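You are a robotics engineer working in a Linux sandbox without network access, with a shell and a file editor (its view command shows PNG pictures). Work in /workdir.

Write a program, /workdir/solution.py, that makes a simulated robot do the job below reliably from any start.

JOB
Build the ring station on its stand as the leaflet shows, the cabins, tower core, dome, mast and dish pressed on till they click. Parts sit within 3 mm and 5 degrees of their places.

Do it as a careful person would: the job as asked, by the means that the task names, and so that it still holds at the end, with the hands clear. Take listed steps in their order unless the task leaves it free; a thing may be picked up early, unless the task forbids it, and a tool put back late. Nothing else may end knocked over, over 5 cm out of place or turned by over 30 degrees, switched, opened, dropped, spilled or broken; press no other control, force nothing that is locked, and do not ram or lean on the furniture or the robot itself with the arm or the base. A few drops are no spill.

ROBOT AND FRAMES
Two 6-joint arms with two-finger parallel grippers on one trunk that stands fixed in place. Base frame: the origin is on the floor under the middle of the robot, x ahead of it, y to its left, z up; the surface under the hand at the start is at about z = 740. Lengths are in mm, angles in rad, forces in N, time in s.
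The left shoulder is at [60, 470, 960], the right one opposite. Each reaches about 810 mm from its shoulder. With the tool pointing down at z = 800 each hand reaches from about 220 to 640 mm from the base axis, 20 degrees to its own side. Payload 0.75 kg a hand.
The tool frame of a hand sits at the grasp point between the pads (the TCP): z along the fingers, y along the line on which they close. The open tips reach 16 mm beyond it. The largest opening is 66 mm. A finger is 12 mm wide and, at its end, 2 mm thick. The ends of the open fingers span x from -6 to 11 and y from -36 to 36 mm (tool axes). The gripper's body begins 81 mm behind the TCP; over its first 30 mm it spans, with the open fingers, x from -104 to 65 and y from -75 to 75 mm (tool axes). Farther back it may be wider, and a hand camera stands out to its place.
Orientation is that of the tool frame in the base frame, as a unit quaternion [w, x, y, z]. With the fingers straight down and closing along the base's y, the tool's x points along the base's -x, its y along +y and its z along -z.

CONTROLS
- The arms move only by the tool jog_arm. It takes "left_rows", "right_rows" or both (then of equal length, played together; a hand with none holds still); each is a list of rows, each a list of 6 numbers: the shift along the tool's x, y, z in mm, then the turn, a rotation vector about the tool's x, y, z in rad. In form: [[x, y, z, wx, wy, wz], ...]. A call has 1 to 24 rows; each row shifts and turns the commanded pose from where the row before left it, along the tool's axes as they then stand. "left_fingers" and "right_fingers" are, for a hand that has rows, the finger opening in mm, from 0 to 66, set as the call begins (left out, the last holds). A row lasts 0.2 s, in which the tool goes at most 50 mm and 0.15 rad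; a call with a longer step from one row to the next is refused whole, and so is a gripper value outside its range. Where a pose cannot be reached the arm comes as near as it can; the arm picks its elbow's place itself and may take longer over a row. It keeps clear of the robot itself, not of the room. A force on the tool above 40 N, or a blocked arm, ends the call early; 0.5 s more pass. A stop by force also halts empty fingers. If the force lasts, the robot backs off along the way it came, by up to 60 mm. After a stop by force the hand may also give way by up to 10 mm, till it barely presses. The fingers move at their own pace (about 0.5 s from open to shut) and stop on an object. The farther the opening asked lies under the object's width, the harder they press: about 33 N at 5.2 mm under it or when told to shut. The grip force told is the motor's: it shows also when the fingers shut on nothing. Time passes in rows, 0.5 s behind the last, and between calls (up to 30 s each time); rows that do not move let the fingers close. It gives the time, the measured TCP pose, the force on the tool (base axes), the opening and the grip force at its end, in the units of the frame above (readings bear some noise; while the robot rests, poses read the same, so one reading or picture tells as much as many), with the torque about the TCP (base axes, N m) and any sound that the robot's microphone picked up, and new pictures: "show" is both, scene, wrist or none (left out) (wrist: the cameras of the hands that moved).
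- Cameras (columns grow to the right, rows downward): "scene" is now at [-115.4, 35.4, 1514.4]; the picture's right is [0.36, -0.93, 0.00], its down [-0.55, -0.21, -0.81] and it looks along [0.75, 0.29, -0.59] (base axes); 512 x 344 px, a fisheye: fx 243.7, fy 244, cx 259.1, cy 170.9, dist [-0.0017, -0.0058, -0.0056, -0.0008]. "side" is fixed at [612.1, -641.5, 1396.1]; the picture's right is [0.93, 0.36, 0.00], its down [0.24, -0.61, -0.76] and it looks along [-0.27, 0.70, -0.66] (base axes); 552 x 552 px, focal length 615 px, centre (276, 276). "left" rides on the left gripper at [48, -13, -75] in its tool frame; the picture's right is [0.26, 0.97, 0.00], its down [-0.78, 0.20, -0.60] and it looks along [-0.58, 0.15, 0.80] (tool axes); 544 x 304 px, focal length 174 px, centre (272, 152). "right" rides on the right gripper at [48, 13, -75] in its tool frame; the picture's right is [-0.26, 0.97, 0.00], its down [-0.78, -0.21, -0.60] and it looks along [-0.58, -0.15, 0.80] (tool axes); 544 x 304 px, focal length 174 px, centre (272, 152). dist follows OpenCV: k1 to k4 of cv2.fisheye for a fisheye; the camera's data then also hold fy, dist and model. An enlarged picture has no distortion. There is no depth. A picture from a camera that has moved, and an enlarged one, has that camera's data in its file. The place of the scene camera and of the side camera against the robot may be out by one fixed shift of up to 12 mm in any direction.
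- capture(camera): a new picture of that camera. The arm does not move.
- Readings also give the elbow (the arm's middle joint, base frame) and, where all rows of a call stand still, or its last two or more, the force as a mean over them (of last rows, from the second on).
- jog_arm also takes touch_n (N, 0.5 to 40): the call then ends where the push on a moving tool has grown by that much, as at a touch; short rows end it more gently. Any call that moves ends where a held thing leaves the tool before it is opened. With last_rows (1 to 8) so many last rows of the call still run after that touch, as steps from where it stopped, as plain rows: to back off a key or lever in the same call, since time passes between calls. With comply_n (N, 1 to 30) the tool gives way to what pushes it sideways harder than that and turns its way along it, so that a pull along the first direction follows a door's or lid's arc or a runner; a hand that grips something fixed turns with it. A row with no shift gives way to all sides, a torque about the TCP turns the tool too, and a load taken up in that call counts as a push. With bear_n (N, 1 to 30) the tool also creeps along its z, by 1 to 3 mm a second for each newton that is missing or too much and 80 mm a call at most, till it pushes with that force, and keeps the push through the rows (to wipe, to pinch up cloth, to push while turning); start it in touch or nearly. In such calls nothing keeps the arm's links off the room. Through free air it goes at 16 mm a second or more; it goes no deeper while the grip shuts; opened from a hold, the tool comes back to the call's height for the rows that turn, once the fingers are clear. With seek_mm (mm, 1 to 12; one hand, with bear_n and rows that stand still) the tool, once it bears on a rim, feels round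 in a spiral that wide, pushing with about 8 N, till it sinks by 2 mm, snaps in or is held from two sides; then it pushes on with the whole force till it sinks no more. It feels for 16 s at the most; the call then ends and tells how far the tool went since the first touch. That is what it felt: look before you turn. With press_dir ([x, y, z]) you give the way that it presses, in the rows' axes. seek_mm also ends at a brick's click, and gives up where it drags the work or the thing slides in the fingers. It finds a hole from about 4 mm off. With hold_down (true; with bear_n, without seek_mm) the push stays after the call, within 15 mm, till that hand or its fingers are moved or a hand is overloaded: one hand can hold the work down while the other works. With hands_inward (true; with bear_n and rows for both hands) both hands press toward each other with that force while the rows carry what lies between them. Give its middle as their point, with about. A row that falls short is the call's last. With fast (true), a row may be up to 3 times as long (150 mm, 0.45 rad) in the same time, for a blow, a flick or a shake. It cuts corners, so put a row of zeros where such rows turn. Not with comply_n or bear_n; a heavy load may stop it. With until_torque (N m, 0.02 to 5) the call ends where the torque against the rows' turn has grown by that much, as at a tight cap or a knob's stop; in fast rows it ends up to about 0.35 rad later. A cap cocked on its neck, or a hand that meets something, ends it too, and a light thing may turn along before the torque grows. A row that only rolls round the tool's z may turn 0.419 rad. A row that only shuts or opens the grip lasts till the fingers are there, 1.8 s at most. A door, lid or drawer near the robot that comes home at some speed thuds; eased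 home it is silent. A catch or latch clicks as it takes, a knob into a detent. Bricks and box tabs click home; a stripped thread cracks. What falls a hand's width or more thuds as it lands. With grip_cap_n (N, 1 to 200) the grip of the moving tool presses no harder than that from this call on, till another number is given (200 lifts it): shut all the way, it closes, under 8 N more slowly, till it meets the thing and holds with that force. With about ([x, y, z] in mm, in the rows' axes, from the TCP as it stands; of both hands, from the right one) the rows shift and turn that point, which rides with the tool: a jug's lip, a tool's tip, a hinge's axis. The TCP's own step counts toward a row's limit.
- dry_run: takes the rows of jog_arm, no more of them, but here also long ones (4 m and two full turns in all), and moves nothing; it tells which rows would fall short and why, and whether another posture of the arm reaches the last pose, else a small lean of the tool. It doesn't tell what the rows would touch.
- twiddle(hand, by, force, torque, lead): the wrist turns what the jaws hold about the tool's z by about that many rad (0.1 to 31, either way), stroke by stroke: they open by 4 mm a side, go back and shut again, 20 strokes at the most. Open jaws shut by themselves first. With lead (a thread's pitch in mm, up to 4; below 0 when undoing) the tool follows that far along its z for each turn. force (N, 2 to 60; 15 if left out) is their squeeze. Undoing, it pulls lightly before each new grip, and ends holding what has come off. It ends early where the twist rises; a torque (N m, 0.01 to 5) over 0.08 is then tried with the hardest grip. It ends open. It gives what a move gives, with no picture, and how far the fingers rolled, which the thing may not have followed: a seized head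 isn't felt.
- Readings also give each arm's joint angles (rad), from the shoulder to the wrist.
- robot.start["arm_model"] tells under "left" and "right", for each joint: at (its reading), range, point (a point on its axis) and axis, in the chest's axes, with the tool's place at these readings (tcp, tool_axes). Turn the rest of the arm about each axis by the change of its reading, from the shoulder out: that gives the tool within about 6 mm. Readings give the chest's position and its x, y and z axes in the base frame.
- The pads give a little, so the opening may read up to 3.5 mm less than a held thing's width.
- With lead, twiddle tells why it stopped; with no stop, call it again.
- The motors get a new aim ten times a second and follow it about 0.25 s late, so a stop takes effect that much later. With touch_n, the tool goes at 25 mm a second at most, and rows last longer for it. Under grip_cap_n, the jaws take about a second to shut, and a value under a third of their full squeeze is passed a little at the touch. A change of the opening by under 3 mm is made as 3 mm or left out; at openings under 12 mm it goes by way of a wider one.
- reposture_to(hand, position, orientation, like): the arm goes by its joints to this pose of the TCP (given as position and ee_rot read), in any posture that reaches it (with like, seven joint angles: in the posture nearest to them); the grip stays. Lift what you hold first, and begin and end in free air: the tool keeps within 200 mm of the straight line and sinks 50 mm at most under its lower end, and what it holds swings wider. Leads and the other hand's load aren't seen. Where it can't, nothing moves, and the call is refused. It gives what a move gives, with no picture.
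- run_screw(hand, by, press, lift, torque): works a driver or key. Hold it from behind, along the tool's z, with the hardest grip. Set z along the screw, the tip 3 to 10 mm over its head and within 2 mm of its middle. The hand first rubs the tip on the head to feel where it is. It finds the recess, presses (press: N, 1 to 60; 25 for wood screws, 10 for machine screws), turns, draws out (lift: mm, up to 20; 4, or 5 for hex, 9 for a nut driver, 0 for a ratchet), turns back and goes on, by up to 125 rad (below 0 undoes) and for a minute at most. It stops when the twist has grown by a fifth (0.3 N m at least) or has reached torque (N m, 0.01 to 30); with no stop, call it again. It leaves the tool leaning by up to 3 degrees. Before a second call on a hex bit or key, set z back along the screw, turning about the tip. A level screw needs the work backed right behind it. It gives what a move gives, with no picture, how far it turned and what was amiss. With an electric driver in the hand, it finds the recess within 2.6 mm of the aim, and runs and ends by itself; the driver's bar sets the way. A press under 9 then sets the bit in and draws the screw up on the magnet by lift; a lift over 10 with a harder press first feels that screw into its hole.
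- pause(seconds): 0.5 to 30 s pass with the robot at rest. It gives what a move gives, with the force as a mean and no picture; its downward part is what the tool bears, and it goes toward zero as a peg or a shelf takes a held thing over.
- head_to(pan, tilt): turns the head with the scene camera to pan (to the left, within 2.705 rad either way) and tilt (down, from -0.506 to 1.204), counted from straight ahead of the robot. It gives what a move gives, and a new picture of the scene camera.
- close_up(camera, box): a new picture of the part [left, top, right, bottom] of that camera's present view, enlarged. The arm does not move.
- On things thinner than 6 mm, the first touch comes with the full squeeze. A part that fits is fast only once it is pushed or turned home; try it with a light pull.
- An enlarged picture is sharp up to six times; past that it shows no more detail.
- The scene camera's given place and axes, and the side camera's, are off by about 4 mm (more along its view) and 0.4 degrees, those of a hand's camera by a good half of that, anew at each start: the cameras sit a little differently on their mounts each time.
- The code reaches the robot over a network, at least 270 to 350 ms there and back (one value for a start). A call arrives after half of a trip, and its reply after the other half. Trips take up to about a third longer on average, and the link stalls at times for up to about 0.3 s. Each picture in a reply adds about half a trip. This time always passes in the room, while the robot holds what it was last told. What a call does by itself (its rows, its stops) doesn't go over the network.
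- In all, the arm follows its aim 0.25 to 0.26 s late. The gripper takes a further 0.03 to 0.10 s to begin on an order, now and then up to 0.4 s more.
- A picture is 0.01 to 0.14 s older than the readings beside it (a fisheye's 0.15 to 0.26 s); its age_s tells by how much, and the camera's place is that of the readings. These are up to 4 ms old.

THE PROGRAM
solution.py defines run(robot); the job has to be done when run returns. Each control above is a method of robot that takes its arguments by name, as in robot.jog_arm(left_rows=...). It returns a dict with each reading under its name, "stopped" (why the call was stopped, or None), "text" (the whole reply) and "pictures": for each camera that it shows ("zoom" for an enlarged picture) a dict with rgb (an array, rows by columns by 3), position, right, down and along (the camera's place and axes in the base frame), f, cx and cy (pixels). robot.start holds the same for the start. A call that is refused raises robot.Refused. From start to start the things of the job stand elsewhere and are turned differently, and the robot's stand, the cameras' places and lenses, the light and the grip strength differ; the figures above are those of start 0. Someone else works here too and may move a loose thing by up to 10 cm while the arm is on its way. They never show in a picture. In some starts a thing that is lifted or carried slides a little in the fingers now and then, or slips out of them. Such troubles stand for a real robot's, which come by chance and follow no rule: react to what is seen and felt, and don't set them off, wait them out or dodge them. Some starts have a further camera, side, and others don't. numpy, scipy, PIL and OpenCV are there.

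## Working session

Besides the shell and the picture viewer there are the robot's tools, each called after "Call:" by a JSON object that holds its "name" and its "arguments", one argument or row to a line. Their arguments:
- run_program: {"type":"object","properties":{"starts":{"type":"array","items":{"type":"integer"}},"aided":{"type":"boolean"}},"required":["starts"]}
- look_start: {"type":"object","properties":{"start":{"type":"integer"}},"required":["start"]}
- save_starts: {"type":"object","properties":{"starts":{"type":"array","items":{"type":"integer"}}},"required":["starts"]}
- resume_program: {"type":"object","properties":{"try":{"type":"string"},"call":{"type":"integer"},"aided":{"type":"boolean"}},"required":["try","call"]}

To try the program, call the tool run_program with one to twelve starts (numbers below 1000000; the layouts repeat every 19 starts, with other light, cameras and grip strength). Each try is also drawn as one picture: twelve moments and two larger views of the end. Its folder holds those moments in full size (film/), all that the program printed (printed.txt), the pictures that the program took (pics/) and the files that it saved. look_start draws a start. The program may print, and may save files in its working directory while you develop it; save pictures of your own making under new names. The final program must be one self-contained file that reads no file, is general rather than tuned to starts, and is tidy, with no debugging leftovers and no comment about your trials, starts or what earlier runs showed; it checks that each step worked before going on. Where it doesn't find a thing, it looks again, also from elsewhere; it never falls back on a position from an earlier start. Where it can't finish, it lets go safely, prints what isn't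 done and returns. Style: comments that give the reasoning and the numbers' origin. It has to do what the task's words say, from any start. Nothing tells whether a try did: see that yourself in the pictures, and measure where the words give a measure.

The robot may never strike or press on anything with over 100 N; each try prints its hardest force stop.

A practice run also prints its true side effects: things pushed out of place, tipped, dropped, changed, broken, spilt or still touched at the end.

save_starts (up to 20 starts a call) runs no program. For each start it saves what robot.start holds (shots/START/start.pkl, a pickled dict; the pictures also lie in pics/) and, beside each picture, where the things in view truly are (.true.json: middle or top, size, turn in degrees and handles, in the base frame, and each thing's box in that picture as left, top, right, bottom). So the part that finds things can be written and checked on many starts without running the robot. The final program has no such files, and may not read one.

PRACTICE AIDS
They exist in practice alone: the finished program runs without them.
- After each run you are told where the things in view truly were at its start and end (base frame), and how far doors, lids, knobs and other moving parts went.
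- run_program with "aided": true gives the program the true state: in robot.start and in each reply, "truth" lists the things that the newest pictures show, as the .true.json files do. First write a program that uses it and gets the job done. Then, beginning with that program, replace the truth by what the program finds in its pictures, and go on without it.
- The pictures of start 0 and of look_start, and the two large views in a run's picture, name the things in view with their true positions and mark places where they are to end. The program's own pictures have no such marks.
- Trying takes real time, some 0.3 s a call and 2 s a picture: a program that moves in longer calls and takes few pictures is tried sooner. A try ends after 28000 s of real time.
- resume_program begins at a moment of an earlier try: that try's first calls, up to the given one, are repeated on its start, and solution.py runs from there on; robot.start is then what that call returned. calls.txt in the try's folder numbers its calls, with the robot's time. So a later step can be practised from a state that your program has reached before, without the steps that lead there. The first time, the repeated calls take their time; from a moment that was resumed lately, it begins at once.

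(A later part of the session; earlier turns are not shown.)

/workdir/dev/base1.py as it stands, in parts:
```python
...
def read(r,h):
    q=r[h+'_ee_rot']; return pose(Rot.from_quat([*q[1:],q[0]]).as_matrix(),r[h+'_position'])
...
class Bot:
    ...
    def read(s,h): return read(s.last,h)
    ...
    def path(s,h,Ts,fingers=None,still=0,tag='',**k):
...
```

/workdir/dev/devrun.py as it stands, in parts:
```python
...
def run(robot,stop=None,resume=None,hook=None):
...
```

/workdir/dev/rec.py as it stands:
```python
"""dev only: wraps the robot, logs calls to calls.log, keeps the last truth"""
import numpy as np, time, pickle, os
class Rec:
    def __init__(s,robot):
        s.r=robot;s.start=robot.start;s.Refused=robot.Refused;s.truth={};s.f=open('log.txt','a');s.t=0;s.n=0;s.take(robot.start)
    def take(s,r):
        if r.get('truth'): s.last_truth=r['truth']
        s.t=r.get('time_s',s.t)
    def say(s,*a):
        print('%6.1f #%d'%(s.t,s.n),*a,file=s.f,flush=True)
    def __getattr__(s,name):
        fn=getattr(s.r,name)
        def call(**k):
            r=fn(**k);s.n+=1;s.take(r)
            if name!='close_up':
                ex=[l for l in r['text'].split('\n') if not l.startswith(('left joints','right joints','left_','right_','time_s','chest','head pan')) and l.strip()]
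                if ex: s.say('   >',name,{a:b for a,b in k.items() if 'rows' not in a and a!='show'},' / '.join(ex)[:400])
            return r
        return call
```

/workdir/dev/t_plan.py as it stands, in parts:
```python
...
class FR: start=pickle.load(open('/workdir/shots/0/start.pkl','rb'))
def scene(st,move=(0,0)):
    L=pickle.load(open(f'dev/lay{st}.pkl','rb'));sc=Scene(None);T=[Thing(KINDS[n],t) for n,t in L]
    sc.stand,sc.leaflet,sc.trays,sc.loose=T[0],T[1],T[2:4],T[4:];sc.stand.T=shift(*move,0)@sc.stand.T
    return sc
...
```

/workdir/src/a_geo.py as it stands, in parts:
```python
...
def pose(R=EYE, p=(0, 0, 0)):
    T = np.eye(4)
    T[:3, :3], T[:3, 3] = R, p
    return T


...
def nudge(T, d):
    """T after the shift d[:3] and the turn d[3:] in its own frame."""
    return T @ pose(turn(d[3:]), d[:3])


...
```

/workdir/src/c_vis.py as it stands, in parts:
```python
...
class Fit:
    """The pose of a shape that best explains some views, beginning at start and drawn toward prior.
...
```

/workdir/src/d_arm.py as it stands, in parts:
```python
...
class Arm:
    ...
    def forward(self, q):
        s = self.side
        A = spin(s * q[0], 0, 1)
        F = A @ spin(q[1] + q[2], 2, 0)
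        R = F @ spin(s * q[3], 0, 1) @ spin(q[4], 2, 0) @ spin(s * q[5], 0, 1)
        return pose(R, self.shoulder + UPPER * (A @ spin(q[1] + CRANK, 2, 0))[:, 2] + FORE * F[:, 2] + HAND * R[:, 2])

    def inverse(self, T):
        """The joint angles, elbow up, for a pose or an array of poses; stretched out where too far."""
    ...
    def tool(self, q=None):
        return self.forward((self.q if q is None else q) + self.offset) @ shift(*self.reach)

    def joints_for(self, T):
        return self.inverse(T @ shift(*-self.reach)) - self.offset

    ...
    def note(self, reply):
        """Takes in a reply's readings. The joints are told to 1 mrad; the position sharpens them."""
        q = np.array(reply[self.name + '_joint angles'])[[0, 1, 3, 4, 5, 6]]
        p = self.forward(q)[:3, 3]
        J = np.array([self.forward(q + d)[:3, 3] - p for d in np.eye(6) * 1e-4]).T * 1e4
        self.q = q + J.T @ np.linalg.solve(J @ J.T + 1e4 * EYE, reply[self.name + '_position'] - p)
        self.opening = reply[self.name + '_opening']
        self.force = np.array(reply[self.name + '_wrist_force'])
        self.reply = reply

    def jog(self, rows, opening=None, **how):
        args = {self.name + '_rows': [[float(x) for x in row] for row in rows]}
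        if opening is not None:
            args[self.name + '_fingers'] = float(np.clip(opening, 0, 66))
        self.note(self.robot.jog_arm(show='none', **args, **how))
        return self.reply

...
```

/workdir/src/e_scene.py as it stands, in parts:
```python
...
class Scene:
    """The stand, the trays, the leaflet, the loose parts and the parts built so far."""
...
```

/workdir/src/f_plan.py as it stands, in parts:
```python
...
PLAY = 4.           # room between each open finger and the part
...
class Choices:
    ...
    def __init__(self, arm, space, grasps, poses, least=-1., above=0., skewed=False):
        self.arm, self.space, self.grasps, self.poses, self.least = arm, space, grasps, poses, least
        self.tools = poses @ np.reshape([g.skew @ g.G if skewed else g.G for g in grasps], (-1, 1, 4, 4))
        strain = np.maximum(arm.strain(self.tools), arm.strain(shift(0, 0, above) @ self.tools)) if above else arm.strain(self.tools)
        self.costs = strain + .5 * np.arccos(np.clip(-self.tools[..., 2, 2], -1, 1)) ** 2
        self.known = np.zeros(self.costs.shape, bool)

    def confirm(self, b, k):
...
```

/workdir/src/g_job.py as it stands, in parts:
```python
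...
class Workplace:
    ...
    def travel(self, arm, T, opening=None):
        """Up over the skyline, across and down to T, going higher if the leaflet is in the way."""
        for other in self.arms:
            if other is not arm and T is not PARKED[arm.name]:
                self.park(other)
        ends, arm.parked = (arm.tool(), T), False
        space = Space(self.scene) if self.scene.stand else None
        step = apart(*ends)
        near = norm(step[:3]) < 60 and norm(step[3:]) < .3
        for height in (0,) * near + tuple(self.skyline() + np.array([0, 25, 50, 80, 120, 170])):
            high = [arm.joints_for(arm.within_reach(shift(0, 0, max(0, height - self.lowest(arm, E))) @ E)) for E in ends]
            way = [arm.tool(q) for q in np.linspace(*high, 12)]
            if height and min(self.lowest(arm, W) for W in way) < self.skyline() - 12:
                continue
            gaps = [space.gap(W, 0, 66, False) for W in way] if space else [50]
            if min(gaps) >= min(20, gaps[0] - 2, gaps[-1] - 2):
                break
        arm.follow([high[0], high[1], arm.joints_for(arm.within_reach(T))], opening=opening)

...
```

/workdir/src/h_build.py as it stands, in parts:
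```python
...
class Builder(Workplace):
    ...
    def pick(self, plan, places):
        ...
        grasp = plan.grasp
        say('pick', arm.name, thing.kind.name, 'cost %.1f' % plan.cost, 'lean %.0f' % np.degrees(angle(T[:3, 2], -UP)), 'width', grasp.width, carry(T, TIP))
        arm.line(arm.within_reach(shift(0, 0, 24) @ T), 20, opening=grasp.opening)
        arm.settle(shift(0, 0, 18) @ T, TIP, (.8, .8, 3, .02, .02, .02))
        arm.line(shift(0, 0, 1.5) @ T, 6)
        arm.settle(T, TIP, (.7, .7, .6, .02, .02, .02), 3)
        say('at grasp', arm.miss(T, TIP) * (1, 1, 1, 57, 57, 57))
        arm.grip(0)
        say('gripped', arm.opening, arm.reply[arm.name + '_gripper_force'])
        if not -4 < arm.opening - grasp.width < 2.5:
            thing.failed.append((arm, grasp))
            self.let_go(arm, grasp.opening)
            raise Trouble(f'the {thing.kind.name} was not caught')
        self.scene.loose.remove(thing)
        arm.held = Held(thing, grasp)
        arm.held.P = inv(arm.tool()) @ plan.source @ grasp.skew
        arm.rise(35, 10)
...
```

```bash
cd /workdir/src; sed -i 's/        near = norm(step\[:3\]) < 60 and norm(step\[3:\]) < .3/        near = int(norm(step[:3]) < 60 and norm(step[3:]) < .3)/' g_job.py
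cat > ../dev/fake.py <<'E'
"""dev only: a crude stand-in for the robot that catches Python errors. No physics; Fit is replaced by the identity."""
from dv import *
import devrun, h_build, g_job, e_scene, c_vis, d_arm
from h_build import *
from t_plan import scene, FR
class F:
    Refused=ValueError
    def __init__(s):
        s.start=FR.start;s.A={n:Arm(FR,n) for n in('left','right')};s.T={n:a.forward(a.q) for n,a in s.A.items()};s.o=dict(left=66,right=66);s.t=0;s.b=None
    def rep(s):
        r=dict(stopped=None,text='click',time_s=s.t)
        for n,a in s.A.items():
            q=a.inverse(s.T[n]);q=q+a.lag(q).mean(0)
            r.update({n+'_joint angles':np.insert(q,2,0),n+'_position':a.forward(q)[:3,3],n+'_opening':s.o[n],n+'_wrist_force':[0,0,0],n+'_wrist_torque':[0,0,0],n+'_gripper_force':0})
        return r
    def jog_arm(s,**k):
        for n in s.A:
            rows=k.get(n+'_rows',[]);assert len(rows)<=24
            for row in rows:
                assert norm(row[:3])<=50 and norm(row[3:])<=.15,row
                s.T[n]=nudge(s.T[n],row);s.t+=.2
            if n+'_fingers' in k: s.o[n]=k[n+'_fingers'] or s.o[n]-2*PLAY
        s.t+=.85;return s.rep()
    def reposture_to(s,hand,position,orientation,like):
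        s.T[hand]=pose(Rotation.from_quat(np.roll(orientation,-1)).as_matrix(),position);s.t+=1.05;return s.rep()
    def pause(s,seconds): return s.rep()
    def close_up(s,camera,box):
        a=s.A[camera];q=a.inverse(s.T[camera]);C=a.forward(q+a.lag(q).mean(0))@a.eye_read;s.t+=.5;k=544/(box[2]-box[0])
        return dict(pictures=dict(zoom=dict(rgb=np.zeros((304,544,3),np.uint8),f=174*k,cx=(272-box[0])*k,cy=(152-box[1])*k,right=C[:3,0],down=C[:3,1],along=C[:3,2],position=C[:3,3])),text='')
def init(self,shape,views,prior,cov,start=None,first=0):
    self.T,self.cov,self.match,self.rim,self.count,self.score=prior,cov/100,.9,.9,200,1
Fit.__init__=init;c_vis.sweep=lambda shape,T,view,reach:(1,T)
def survey(self,*a): pass
st=int(sys.argv[1])
def first(self):
    s=scene(st);self.stand,self.leaflet,self.trays,self.loose=s.stand,s.leaflet,s.trays,s.loose
Scene.first_survey=first;Scene.survey=survey;Scene.stand_seen=lambda s:s.stand.T
os.system('rm -rf /tmp/fake;mkdir /tmp/fake');sc=scene(st);scene=lambda st:sc;os.chdir('/tmp/fake');devrun.KEEP=False;devrun.draw=lambda *a:np.zeros((2,2,3),np.uint8)
devrun.run(F(),stop=lambda b,n:len(b.scene.built)>=int(sys.argv[2]))
E
cd ../dev; time python3 fake.py 0 20; grep -v "   >" /tmp/fake/log.txt | cut -c1-200 | head -50; tail -3 /tmp/fake/log.txt
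```

```text
  12.7 #5 calibrate left match 0.90 [-0.    0.    0.    0.    0.   -7.96]
  16.8 #7 calibrate left match 0.90 [-0.    0.    0.    0.    0.   -7.96]
  21.1 #9 calibrate left match 0.90 [ 0.    0.    0.    0.    0.   -2.98]
  24.3 #11 calibrate left match 0.90 [-0.   -0.    0.    0.    0.   -2.98]
  28.6 #13 calibrate left match 0.90 [ 0.   -0.    0.    0.    0.   -2.98]
  41.7 #17 calibrate left match 0.90 [ 0.   -0.    0.    0.    0.   -2.98]
  46.5 #19 calibrate left match 0.90 [ 0.   -0.    0.    0.    0.   -2.98]
  52.0 #20 stand moved [ 0.38 -0.37  0.    0.    0.   -0.1 ] misfit 2.275774974497219 [-2.91 -0.32 -0.51 -3.45  2.22  8.03] [ 0.16 -0.13  4.61] [34.79 26.39  0.  ] [0. 0. 0.]
  56.7 #23 calibrate right match 0.90 [-0.    0.    0.    0.    0.   -7.96]
  60.1 #25 calibrate right match 0.90 [-0.    0.    0.    0.    0.   -7.96]
  63.5 #27 calibrate right match 0.90 [ 0.   -0.    0.    0.    0.   -2.98]
  70.7 #30 calibrate right match 0.90 [-0.    0.    0.    0.    0.   -2.98]
  72.6 #32 calibrate right match 0.90 [-0.   -0.    0.    0.    0.   -2.98]
  86.1 #36 calibrate right match 0.90 [-0.    0.    0.    0.    0.   -2.98]
  87.8 #38 calibrate right match 0.90 [ 0.   -0.    0.    0.    0.   -2.98]
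  96.2 #40 stand moved [ 0.22  0.85  0.    0.    0.   -0.09] misfit 2.1356128776493413 [-1.15 -0.51  0.35 -0.94  4.93 -7.79] [0.72 1.79 2.53] [13.62  9.99  0.  ] [0. 0. 0.]
  96.2 #40 == checkpoint segment 0 cpu 5
 100.3 #42 inspect segment match 0.90 rim 0.90 [-0.01 -0.09  0.  ] tilt 1.8
 100.3 #42 pick left segment cost 0.0 lean 2 width 17 [398.9  285.33 746.18]
 108.7 #48 at grasp [-2.23  0.95 -0.97 -0.69 -0.55 -0.09]
 109.9 #49 gripped 17.0 0
 120.9 #53 held match 0.90 [ 0.  0.  0. -0.  0. -0.] sd [0.04 0.25 0.25 0.4  0.15 0.15]
 120.9 #54 station match 0.90 n 200 [0. 0. 0. 0. 0. 0.]
 128.4 #61 held match 0.90 [ 0.  0.  0. -0.  0. -0.] sd [0.04 0.1  0.1  0.15 0.15 0.15]
 128.4 #61 station match 0.90 n 200 [0. 0. 0. 0. 0. 0.]
 128.4 #61 miss [-0.14  0.75  1.33  0.05 -0.58  0.15]
 134.1 #67 held match 0.90 [ 0.  0.  0. -0.  0. -0.] sd [0.04 0.1  0.1  0.15 0.15 0.15]
 134.1 #67 station match 0.90 n 200 [0. 0. 0. 0. 0. 0.]
 134.1 #67 miss [ 0.04 -0.73 -0.15 -0.33 -0.63 -0.14]
 139.9 #73 held match 0.90 [ 0.  0.  0. -0.  0. -0.] sd [0.04 0.1  0.1  0.15 0.15 0.15]
 139.9 #73 station match 0.90 n 200 [0. 0. 0. 0. 0. 0.]
 139.9 #73 miss [-0.14  0.75 -0.17  0.05 -0.58  0.15]
 145.6 #79 held match 0.90 [ 0.  0.  0. -0.  0. -0.] sd [0.04 0.1  0.1  0.15 0.15 0.15]
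 145.6 #79 station match 0.90 n 200 [0. 0. 0. 0. 0. 0.]
 145.6 #79 miss [ 0.04 -0.73 -0.15 -0.33 -0.63 -0.14]
 148.8 #80 lowered 16 [ 3.24 -2.16  9.76 -0.86 -0.6   0.  ] [0 0 0]
 151.4 #81 lowered 1.5 [ 1.81 -3.73  9.74 -0.72 -0.76 -0.01] [0 0 0]
 154.3 #82 lowered [-2.5   4.56 -9.4   0.97  0.96  0.01] [0 0 0]
 157.8 #85 station match 0.90 n 200 [0. 0. 0. 0. 0. 0.]
 157.8 #85 placed segment match 0.90 [-0.  0.  0.  0.  0.  0.]
 157.8 #85 == checkpoint segment 1 cpu 12
 166.9 #88 inspect segment match 0.90 rim 0.90 [-0.01 -0.09  0.  ] tilt 1.9
 166.9 #88 pick left segment cost 0.7 lean 14 width 17 [516.77 286.49 746.98]
 178.5 #97 at grasp [-1.12  0.94 -1.11 -0.77 -0.5  -0.35]
 179.7 #98 gripped 17.0 0
 187.4 #101 held match 0.90 [ 0.  0. -0. -0.  0. -0.] sd [0.04 0.25 0.25 0.4  0.15 0.15]
 187.4 #102 station match 0.90 n 200 [ 0.  0.  0.  0.  0. -0.]
 194.9 #109 held match 0.90 [ 0.  0. -0. -0.  0. -0.] sd [0.04 0.1  0.1  0.15 0.15 0.15]
 194.9 #109 station match 0.90 n 200 [ 0.  0.  0.  0.  0. -0.]
 194.9 #109 miss [-0.06  0.74  1.14 -0.11 -0.59  0.2 ]
1034.7 #696 == checkpoint panel 13 cpu 57
1034.7 #696 TROUBLE no way to fit the panel
1034.7 #696 end cpu 58
real	0m58.159s
user	0m57.472s
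sys	0m0.211s
```

Call:
{"name": "run_program", "arguments": {
  "starts": [0],
  "aided": true
}}

```text
start 0: the program ran to its end; ended at 266 s after 137 calls; force stops 0; side effects: none; picture: runs/016_start0/film.png
truly, at the start (base frame, mm): station stand middle [431.0, -8.0, 773.0], turned 87.0 degrees; ring segment middle [625.0, 283.0, 745.0], turned 60.0 degrees; cabin middle [546.0, 162.0, 754.0], turned -90.0 degrees; ring segment middle [492.0, 276.0, 750.0], turned -90.0 degrees; cabin middle [482.0, 162.0, 754.0], turned -90.0 degrees; ring segment middle [434.0, 276.0, 750.0], turned -90.0 degrees; cabin middle [418.0, 162.0, 754.0], turned -90.0 degrees; ring segment middle [376.0, 276.0, 750.0], turned -90.0 degrees; cabin middle [354.0, 162.0, 754.0], turned -90.0 degrees; deck ring middle [474.0, -258.0, 750.0], turned -21.0 degrees; solar panel middle [537.0, -187.0, 785.0], turned -88.0 degrees; solar panel middle [540.0, -277.0, 785.0], turned -88.0 degrees; tower core middle [487.0, -167.0, 759.0], turned -118.0 degrees; dome middle [402.0, -197.0, 756.0], turned 81.0 degrees; mast middle [417.0, -249.0, 751.0], turned -97.0 degrees; radar dish middle [344.0, -210.0, 754.0], turned -17.0 degrees
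truly, at the end (base frame, mm): station stand middle [431.0, -8.0, 773.0], turned 87.0 degrees; ring segment middle [625.0, 283.0, 745.0], turned 60.0 degrees; cabin middle [546.0, 162.0, 754.0], turned -90.0 degrees; ring segment middle [492.0, 276.0, 750.0], turned -90.0 degrees; cabin middle [482.0, 162.0, 754.0], turned -90.0 degrees; ring segment middle [383.0, 46.0, 793.0], turned 42.0 degrees; cabin middle [418.0, 162.0, 754.0], turned -90.0 degrees; ring segment middle [485.0, 40.0, 793.0], turned -48.0 degrees; cabin middle [354.0, 162.0, 754.0], turned -90.0 degrees; deck ring middle [474.0, -258.0, 750.0], turned -21.0 degrees; solar panel middle [537.0, -187.0, 785.0], turned -88.0 degrees; solar panel middle [540.0, -277.0, 785.0], turned -88.0 degrees; tower core middle [487.0, -167.0, 759.0], turned -118.0 degrees; dome middle [402.0, -197.0, 756.0], turned 81.0 degrees; mast middle [417.0, -249.0, 751.0], turned -97.0 degrees; radar dish middle [344.0, -210.0, 754.0], turned -17.0 degrees
```

```bash
cd /workdir; cut -c1-230 runs/016_start0/log.txt
```

```text
  27.0 #13 calibrate left match 0.74 [-0.97 18.33 -0.08  1.06  0.63  1.95]
  30.9 #15 calibrate left match 0.78 [ 2.32 -0.88 -1.97  0.15 -0.43  0.16]
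  35.1 #17 calibrate left match 0.79 [-0.37  0.43  0.02  0.1   0.28  0.03]
  38.5 #19 calibrate left match 0.71 [-0.04 -0.21  0.63 -0.46 -0.43  0.3 ]
  43.3 #21 calibrate left match 0.70 [-0.29 -0.01 -0.71 -0.42  0.21  0.02]
  56.4 #25 calibrate left match 0.72 [ 0.19 -0.52  0.35 -0.08  0.08 -0.05]
  61.5 #27 calibrate left match 0.69 [ 0.24 -0.35  0.05 -0.16 -0.16 -0.  ]
  67.3 #29 stand moved [-0.23  0.37  0.    0.    0.   -0.  ] misfit 0.394157249132647 [-0.34 -0.17  0.21  0.   -0.53 -2.34] [ 0.01 -0.09  1.91] [ -4.91   0.97 -11.05] [ 1.89 -1.46 -2.76]
  73.5 #33 calibrate right match 0.68 [ 5.79 -0.03 19.69  1.44 -4.59  0.05]
  78.1 #35 calibrate right match 0.72 [ 1.7   1.12  0.77  0.27 -0.82  0.19]
  82.5 #37 calibrate right match 0.74 [ 1.51 -0.14  1.84 -0.01 -0.52  0.6 ]
  89.2 #39 calibrate right match 0.70 [-1.06 -1.1  -0.58 -0.08  0.1  -0.34]
 104.4 #43 calibrate right match 0.65 [-0.37  1.04 -1.04  0.69 -0.34  0.  ]
 107.9 #45 calibrate right match 0.65 [ 0.8   0.93 -0.42  0.5  -0.72  0.15]
 113.6 #47 calibrate right match 0.67 [-0.78  0.04  0.22  0.36  0.29 -0.14]
 120.2 #49 stand moved [ 0.25 -0.4   0.    0.    0.   -0.  ] misfit 0.5263068833507416 [ 1.67  0.59 -0.58 -4.36 -0.34  2.29] [-0.08  0.65  1.69] [ -7.01  -1.48 -11.05] [ 0.34 -1.54  1.6 ]
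 120.2 #49 == checkpoint segment 0 cpu 17
 130.1 #51 inspect segment match 0.90 rim 0.91 [-2.84 -0.82  0.18] tilt 3.3
 134.5 #53 inspect segment match 0.90 rim 0.91 [ 0.38 -0.03  0.36] tilt 0.6
 139.0 #55 inspect segment match 0.90 rim 0.93 [ 0.01 -0.19 -0.19] tilt 0.9
 139.0 #55 pick left segment cost 0.0 lean 1 width 17 [443.27 276.57 746.06]
 165.1 #65 at grasp [-0.27  0.47 -0.28  0.06 -0.07  0.15]
 166.5 #66 gripped 15.7 33.5
 174.0 #69 held match 0.96 [-0.12  1.08 -0.28  0.93  0.05  0.2 ] sd [0.15 0.12 0.23 0.37 0.9  0.12]
 174.0 #70 station match 0.76 n 281 [ 1.38 -0.21 -0.32 -0.14 -0.15 -0.29]
 181.4 #77 held match 0.98 [-0.03  0.18  0.02 -0.76  0.04  0.01] sd [0.14 0.11 0.2  0.32 0.88 0.1 ]
 181.4 #77 station match 0.81 n 233 [ 0.06 -0.07 -0.48 -0.03 -0.14 -0.02]
 181.4 #77 miss [ 0.7  -0.66  2.13 -0.73 -1.13 -0.15]
 187.2 #83 held match 0.98 [ 0.01  0.03  0.03 -0.39 -0.01  0.02] sd [0.15 0.11 0.2  0.32 0.9  0.1 ]
 187.2 #83 station match 0.78 n 246 [-0.03  0.08  0.36 -0.05  0.09 -0.03]
 187.2 #83 miss [-0.43  0.73  0.07 -0.87 -1.23 -0.11]
 193.0 #89 held match 0.96 [-0.04  0.02  0.03 -0.15 -0.11  0.  ] sd [0.15 0.11 0.2  0.32 0.9  0.1 ]
 193.0 #89 station match 0.74 n 252 [ 0.18 -0.1   0.03 -0.05 -0.03  0.1 ]
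 193.0 #89 miss [-0.11 -0.49 -0.7   0.05 -0.39 -0.  ]
 198.7 #95 held match 0.98 [ 0.01  0.03 -0.05 -0.    0.07 -0.01] sd [0.15 0.11 0.2  0.32 0.9  0.1 ]
 198.7 #95 station match 0.71 n 248 [ 0.01  0.21  0.03  0.05 -0.08  0.01]
 198.7 #95 miss [-0.28 -0.72  0.87  0.48 -0.17 -0.01]
 202.1 #96 lowered 16 [-1.23  0.44  0.05  0.33  0.1   0.08] [-5.4  6.9  2.3]
 204.9 #97 lowered 1.5 [-0.86  0.41 -0.9   0.04  0.29  0.17] [ 0.8 -1.3  3.1]
 206.6 #98 lowered [-0.82  0.57 -1.19  0.31  0.15  0.06] [-1.3  1.3  5.6]
 210.4 #101 station match 0.72 n 258 [-0.29 -0.07  0.24 -0.34  0.28 -0.08]
 210.4 #101 placed segment match 0.94 [-0.26 -0.56  0.95  0.4  -0.91 -0.28]
 210.4 #101 == checkpoint segment 1 cpu 29
 219.1 #103 inspect segment match 0.98 rim 0.97 [-2.49 -1.46  0.2 ] tilt 0.1
 219.1 #103 pick left segment cost 0.6 lean 14 width 17 [384.65 275.21 746.92]
 226.8 #107 at grasp [ 0.13 -0.32 -0.43 -0.06 -0.22  0.07]
 228.2 #108 gripped 15.7 32.8
 233.5 #111 held match 0.86 [ 0.65  0.17 -0.24  0.08 -0.36 -0.06] sd [0.13 0.15 0.19 0.28 0.64 0.12]
 233.5 #112 station match 0.80 n 296 [-0.41 -0.11 -0.34 -0.22  0.17 -0.16]
 241.0 #119 held match 0.95 [ 0.15  0.25 -0.28 -1.6   0.58  0.42] sd [0.11 0.13 0.16 0.22 0.55 0.11]
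 241.0 #119 station match 0.79 n 248 [-0.04  0.28 -0.06 -0.02 -0.06  0.  ]
 241.0 #119 miss [-0.04 -1.59  0.73 -1.91  0.21 -0.1 ]
 246.9 #125 held match 0.95 [-0.04  0.12  0.05 -0.57 -0.02  0.06] sd [0.11 0.13 0.17 0.22 0.54 0.11]
 246.9 #125 station match 0.79 n 241 [ 0.01 -0.1   0.13  0.03 -0.08  0.01]
 246.9 #125 miss [-0.02 -0.72  1.65 -0.9  -0.31  0.11]
 252.6 #131 held match 0.94 [ 0.03 -0.02  0.04 -0.02  0.05 -0.  ] sd [0.11 0.13 0.17 0.22 0.55 0.11]
 252.6 #131 station match 0.78 n 237 [ 0.34 -0.16  0.08 -0.   -0.09  0.01]
 252.6 #131 miss [-0.02  0.25  2.23 -0.4  -0.61 -0.12]
 255.8 #132 lowered 16 [-0.03 -0.26 -1.46  0.09  0.23  0.13] [ 14.3 -11.2  -2.5]
 260.0 #133 lowered 1.5 [-0.2   0.03 -0.77  0.05  0.04 -0.13] [ 1.3 -0.8  3.8]
 261.2 #134 lowered [-0.44  0.1   0.01 -0.02  0.17  0.02] [-0.5  1.6  7.5]
 265.3 #137 station match 0.82 n 270 [-0.78  0.32 -0.6  -0.    0.36 -0.06]
 265.3 #137 placed segment match 0.91 [-0.44  0.17  0.72  0.25  0.07 -0.  ]
 265.3 #137 == checkpoint segment 2 cpu 34
 265.3 #137 end cpu 34
```

```bash
cd /workdir/src; python3 - <<'E'
s=open('f_plan.py').read()
s=s.replace("""        self.known = np.zeros(self.costs.shape, bool)
""","""        if skewed:      # a hand that is already over the part had better not turn far
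            near = norm(arm.tool()[:3, 3] - poses[0][:3, 3]) < 200
            self.costs += (1.5 if near else .1) * np.abs(arm.joints_for(self.tools) - arm.q)[..., 3:].max(-1)
        self.known = np.zeros(self.costs.shape, bool)
""").replace("skewed=","picking=").replace("if skewed else","if picking else").replace("if skewed:","if picking:")
open('f_plan.py','w').write(s)
E
cat > ../solution.py <<'E'
import sys; sys.path[:0]=['/workdir/src','/workdir/dev']
import devrun
def run(robot):
    devrun.run(robot)
E
cd ../dev; python3 fake.py 0 2; tail -2 /tmp/fake/log.txt
```

```text
 216.8 #131 == checkpoint segment 2 cpu 17
 216.8 #131 end cpu 17
```

Call:
{"name": "run_program", "arguments": {
  "starts": [0,3,6,8],
  "aided": true
}}

```text
start 0: the program ran to its end; ended at 371 s after 210 calls; force stops 0; side effects: st arc0 is still touched; st arc0 does not stay where it was left; picture: runs/017_start0/film.png
truly, at the start (base frame, mm): station stand middle [431.0, -8.0, 773.0], turned 87.0 degrees; ring segment middle [625.0, 283.0, 745.0], turned 60.0 degrees; cabin middle [546.0, 162.0, 754.0], turned -90.0 degrees; ring segment middle [492.0, 276.0, 750.0], turned -90.0 degrees; cabin middle [482.0, 162.0, 754.0], turned -90.0 degrees; ring segment middle [434.0, 276.0, 750.0], turned -90.0 degrees; cabin middle [418.0, 162.0, 754.0], turned -90.0 degrees; ring segment middle [376.0, 276.0, 750.0], turned -90.0 degrees; cabin middle [354.0, 162.0, 754.0], turned -90.0 degrees; deck ring middle [474.0, -258.0, 750.0], turned -21.0 degrees; solar panel middle [537.0, -187.0, 785.0], turned -88.0 degrees; solar panel middle [540.0, -277.0, 785.0], turned -88.0 degrees; tower core middle [487.0, -167.0, 759.0], turned -118.0 degrees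; dome middle [402.0, -197.0, 756.0], turned 81.0 degrees; mast middle [417.0, -249.0, 751.0], turned -97.0 degrees; radar dish middle [344.0, -210.0, 754.0], turned -17.0 degrees
truly, at the end (base frame, mm): station stand middle [432.0, -8.0, 774.0], turned 88.0 degrees; ring segment middle [309.0, 20.0, 778.0], turned -176.0 degrees; cabin middle [546.0, 162.0, 754.0], turned -90.0 degrees; ring segment middle [379.0, -57.0, 793.0], turned 133.0 degrees; cabin middle [482.0, 162.0, 754.0], turned -90.0 degrees; ring segment middle [383.0, 44.0, 793.0], turned 43.0 degrees; cabin middle [418.0, 162.0, 754.0], turned -90.0 degrees; ring segment middle [485.0, 41.0, 793.0], turned -47.0 degrees; cabin middle [354.0, 162.0, 754.0], turned -90.0 degrees; deck ring middle [474.0, -258.0, 750.0], turned -21.0 degrees; solar panel middle [537.0, -187.0, 785.0], turned -88.0 degrees; solar panel middle [540.0, -277.0, 785.0], turned -88.0 degrees; tower core middle [487.0, -167.0, 759.0], turned -118.0 degrees; dome middle [402.0, -197.0, 756.0], turned 81.0 degrees; mast middle [417.0, -249.0, 751.0], turned -97.0 degrees; radar dish middle [344.0, -210.0, 754.0], turned -17.0 degrees

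start 3: the program ran to its end; ended at 349 s after 191 calls; force stops 0; side effects: st arc3 is still touched; picture: runs/017_start3/film.png
truly, at the start (base frame, mm): station stand middle [368.0, -16.0, 773.0], turned 78.0 degrees; ring segment middle [578.0, 302.0, 745.0], turned -76.0 degrees; cabin middle [496.0, 162.0, 754.0], turned -90.0 degrees; ring segment middle [464.0, 290.0, 750.0], turned -72.0 degrees; cabin middle [432.0, 162.0, 754.0], turned -90.0 degrees; ring segment middle [384.0, 276.0, 750.0], turned -90.0 degrees; cabin middle [368.0, 162.0, 754.0], turned -90.0 degrees; ring segment middle [307.0, 314.0, 750.0], turned 49.0 degrees; cabin middle [304.0, 162.0, 754.0], turned -90.0 degrees; deck ring middle [420.0, -273.0, 750.0], turned -73.0 degrees; solar panel middle [491.0, -205.0, 785.0], turned -87.0 degrees; solar panel middle [496.0, -295.0, 785.0], turned -87.0 degrees; tower core middle [383.0, -185.0, 759.0], turned 61.0 degrees; dome middle [300.0, -340.0, 756.0], turned -66.0 degrees; mast middle [418.0, -217.0, 751.0], turned -139.0 degrees; radar dish middle [355.0, -272.0, 754.0], turned -73.0 degrees
truly, at the end (base frame, mm): station stand middle [368.0, -16.0, 773.0], turned 78.0 degrees; ring segment middle [328.0, 46.0, 793.0], turned 33.0 degrees; cabin middle [496.0, 162.0, 754.0], turned -90.0 degrees; ring segment middle [429.0, 23.0, 793.0], turned -57.0 degrees; cabin middle [432.0, 162.0, 754.0], turned -90.0 degrees; ring segment middle [307.0, -55.0, 793.0], turned 123.0 degrees; cabin middle [368.0, 162.0, 754.0], turned -90.0 degrees; ring segment middle [312.0, -120.0, 768.0], turned 165.0 degrees; cabin middle [304.0, 162.0, 754.0], turned -90.0 degrees; deck ring middle [420.0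, -273.0, 750.0], turned -73.0 degrees; solar panel middle [491.0, -205.0, 785.0], turned -87.0 degrees; solar panel middle [496.0, -295.0, 785.0], turned -87.0 degrees; tower core middle [383.0, -185.0, 759.0], turned 61.0 degrees; dome middle [300.0, -340.0, 756.0], turned -66.0 degrees; mast middle [418.0, -217.0, 751.0], turned -139.0 degrees; radar dish middle [355.0, -272.0, 754.0], turned -73.0 degrees

start 6: the program ran to its end; ended at 1227 s after 758 calls; force stops 2, the hardest at 40 N; side effects: none; picture: runs/017_start6/film.png
truly, at the start (base frame, mm): station stand middle [420.0, -66.0, 773.0], turned -179.0 degrees; ring segment middle [550.0, 226.0, 750.0], turned -90.0 degrees; cabin middle [546.0, 112.0, 754.0], turned -90.0 degrees; ring segment middle [492.0, 226.0, 750.0], turned -90.0 degrees; cabin middle [475.0, 96.0, 754.0], turned 79.0 degrees; ring segment middle [434.0, 226.0, 750.0], turned -90.0 degrees; cabin middle [418.0, 112.0, 754.0], turned -90.0 degrees; ring segment middle [376.0, 226.0, 750.0], turned -90.0 degrees; cabin middle [354.0, 112.0, 754.0], turned -90.0 degrees; deck ring middle [472.0, -332.0, 750.0], turned -90.0 degrees; solar panel middle [546.0, -245.0, 785.0], turned -90.0 degrees; solar panel middle [546.0, -335.0, 785.0], turned -90.0 degrees; tower core middle [481.0, -210.0, 759.0], turned -18.0 degrees; dome middle [400.0, -248.0, 756.0], turned -9.0 degrees; mast middle [564.0, -173.0, 746.0], turned 88.0 degrees; radar dish middle [347.0, -326.0, 754.0], turned 91.0 degrees
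truly, at the end (base frame, mm): station stand middle [409.0, -9.0, 773.0], turned 179.0 degrees; ring segment middle [459.0, -61.0, 793.0], turned -136.0 degrees; cabin middle [545.0, 112.0, 754.0], turned -90.0 degrees; ring segment middle [461.0, 41.0, 793.0], turned -46.0 degrees; cabin middle [359.0, 17.0, 774.0], turned 64.0 degrees; ring segment middle [358.0, 43.0, 793.0], turned 44.0 degrees; cabin middle [378.0, 41.0, 774.0], turned -167.0 degrees; ring segment middle [357.0, -60.0, 793.0], turned 134.0 degrees; cabin middle [410.0, 71.0, 808.0], turned 90.0 degrees; deck ring middle [370.0, -49.0, 777.0], turned 147.0 degrees; solar panel middle [473.0, -87.0, 741.0], turned -6.0 degrees; solar panel middle [390.0, -7.0, 817.0], turned -17.0 degrees; tower core middle [449.0, 27.0, 795.0], turned 170.0 degrees; dome middle [405.0, -33.0, 800.0], turned -124.0 degrees; mast middle [519.0, -75.0, 746.0], turned 32.0 degrees; radar dish middle [436.0, -15.0, 806.0], turned 111.0 degrees

start 8: the program ran to its end; ended at 1070 s after 636 calls; force stops 6, the hardest at 56 N; side effects: st tower is still touched; st panel1 is still touched; picture: runs/017_start8/film.png
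truly, at the start (base frame, mm): station stand middle [398.0, -57.0, 773.0], turned -97.0 degrees; ring segment middle [610.0, 261.0, 745.0], turned -104.0 degrees; cabin middle [496.0, 112.0, 754.0], turned -90.0 degrees; ring segment middle [442.0, 226.0, 750.0], turned -90.0 degrees; cabin middle [432.0, 112.0, 754.0], turned -90.0 degrees; ring segment middle [384.0, 226.0, 750.0], turned -90.0 degrees; cabin middle [368.0, 112.0, 754.0], turned -90.0 degrees; ring segment middle [326.0, 226.0, 750.0], turned -90.0 degrees; cabin middle [277.0, 136.0, 754.0], turned 11.0 degrees; deck ring middle [413.0, -337.0, 750.0], turned -88.0 degrees; solar panel middle [483.0, -247.0, 785.0], turned -88.0 degrees; solar panel middle [487.0, -337.0, 785.0], turned -88.0 degrees; tower core middle [371.0, -245.0, 759.0], turned 15.0 degrees; dome middle [356.0, -303.0, 756.0], turned -90.0 degrees; mast middle [307.0, -376.0, 751.0], turned -134.0 degrees; radar dish middle [441.0, -258.0, 754.0], turned -27.0 degrees
truly, at the end (base frame, mm): station stand middle [405.0, -57.0, 773.0], turned -87.0 degrees; ring segment middle [453.0, -3.0, 793.0], turned -42.0 degrees; cabin middle [325.0, -62.0, 807.0], turned 3.0 degrees; ring segment middle [350.0, -9.0, 793.0], turned 48.0 degrees; cabin middle [400.0, 23.0, 807.0], turned 93.0 degrees; ring segment middle [357.0, -111.0, 793.0], turned 138.0 degrees; cabin middle [363.0, -91.0, 774.0], turned -172.0 degrees; ring segment middle [459.0, -105.0, 793.0], turned -132.0 degrees; cabin middle [484.0, -53.0, 808.0], turned 3.0 degrees; deck ring middle [405.0, -58.0, 837.0], turned 158.0 degrees; solar panel middle [301.0, -760.0, 741.0], turned -171.0 degrees; solar panel middle [243.0, -637.0, 1022.0], turned -54.0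 degrees; tower core middle [405.0, -57.0, 820.0], turned -57.0 degrees; dome middle [405.0, -57.0, 854.0], turned 77.0 degrees; mast middle [513.0, -100.0, 746.0], turned 70.0 degrees; radar dish middle [509.0, 14.0, 749.0], turned -157.0 degrees
^^^^^^^^^^^^^^^
  File "/workdir/src/g_job.py", line 54, in travel
    arm.follow([high[0], high[1], arm.joints_for(arm.within_reach(T))], opening=opening)
    ~~~~~~~~~~^^^^^^^^^^^^^^^^^^^^^^^^^^^^^^^^^^^^^^^^^^^^^^^^^^^^^^^^^^^^^^^^^^^^^^^^^^
  File "/workdir/src/d_arm.py", line 166, in follow
    self.check()
    ~~~~~~~~~~^^
  File "/workdir/src/d_arm.py", line 142, in check
    raise Trouble(self.reply['stopped'])
d_arm.Trouble: stopped in row 11 (right hand): the force on the tool passed its limit at 56 N (the readings are from after the stop); the commanded pose is now the measured one
```

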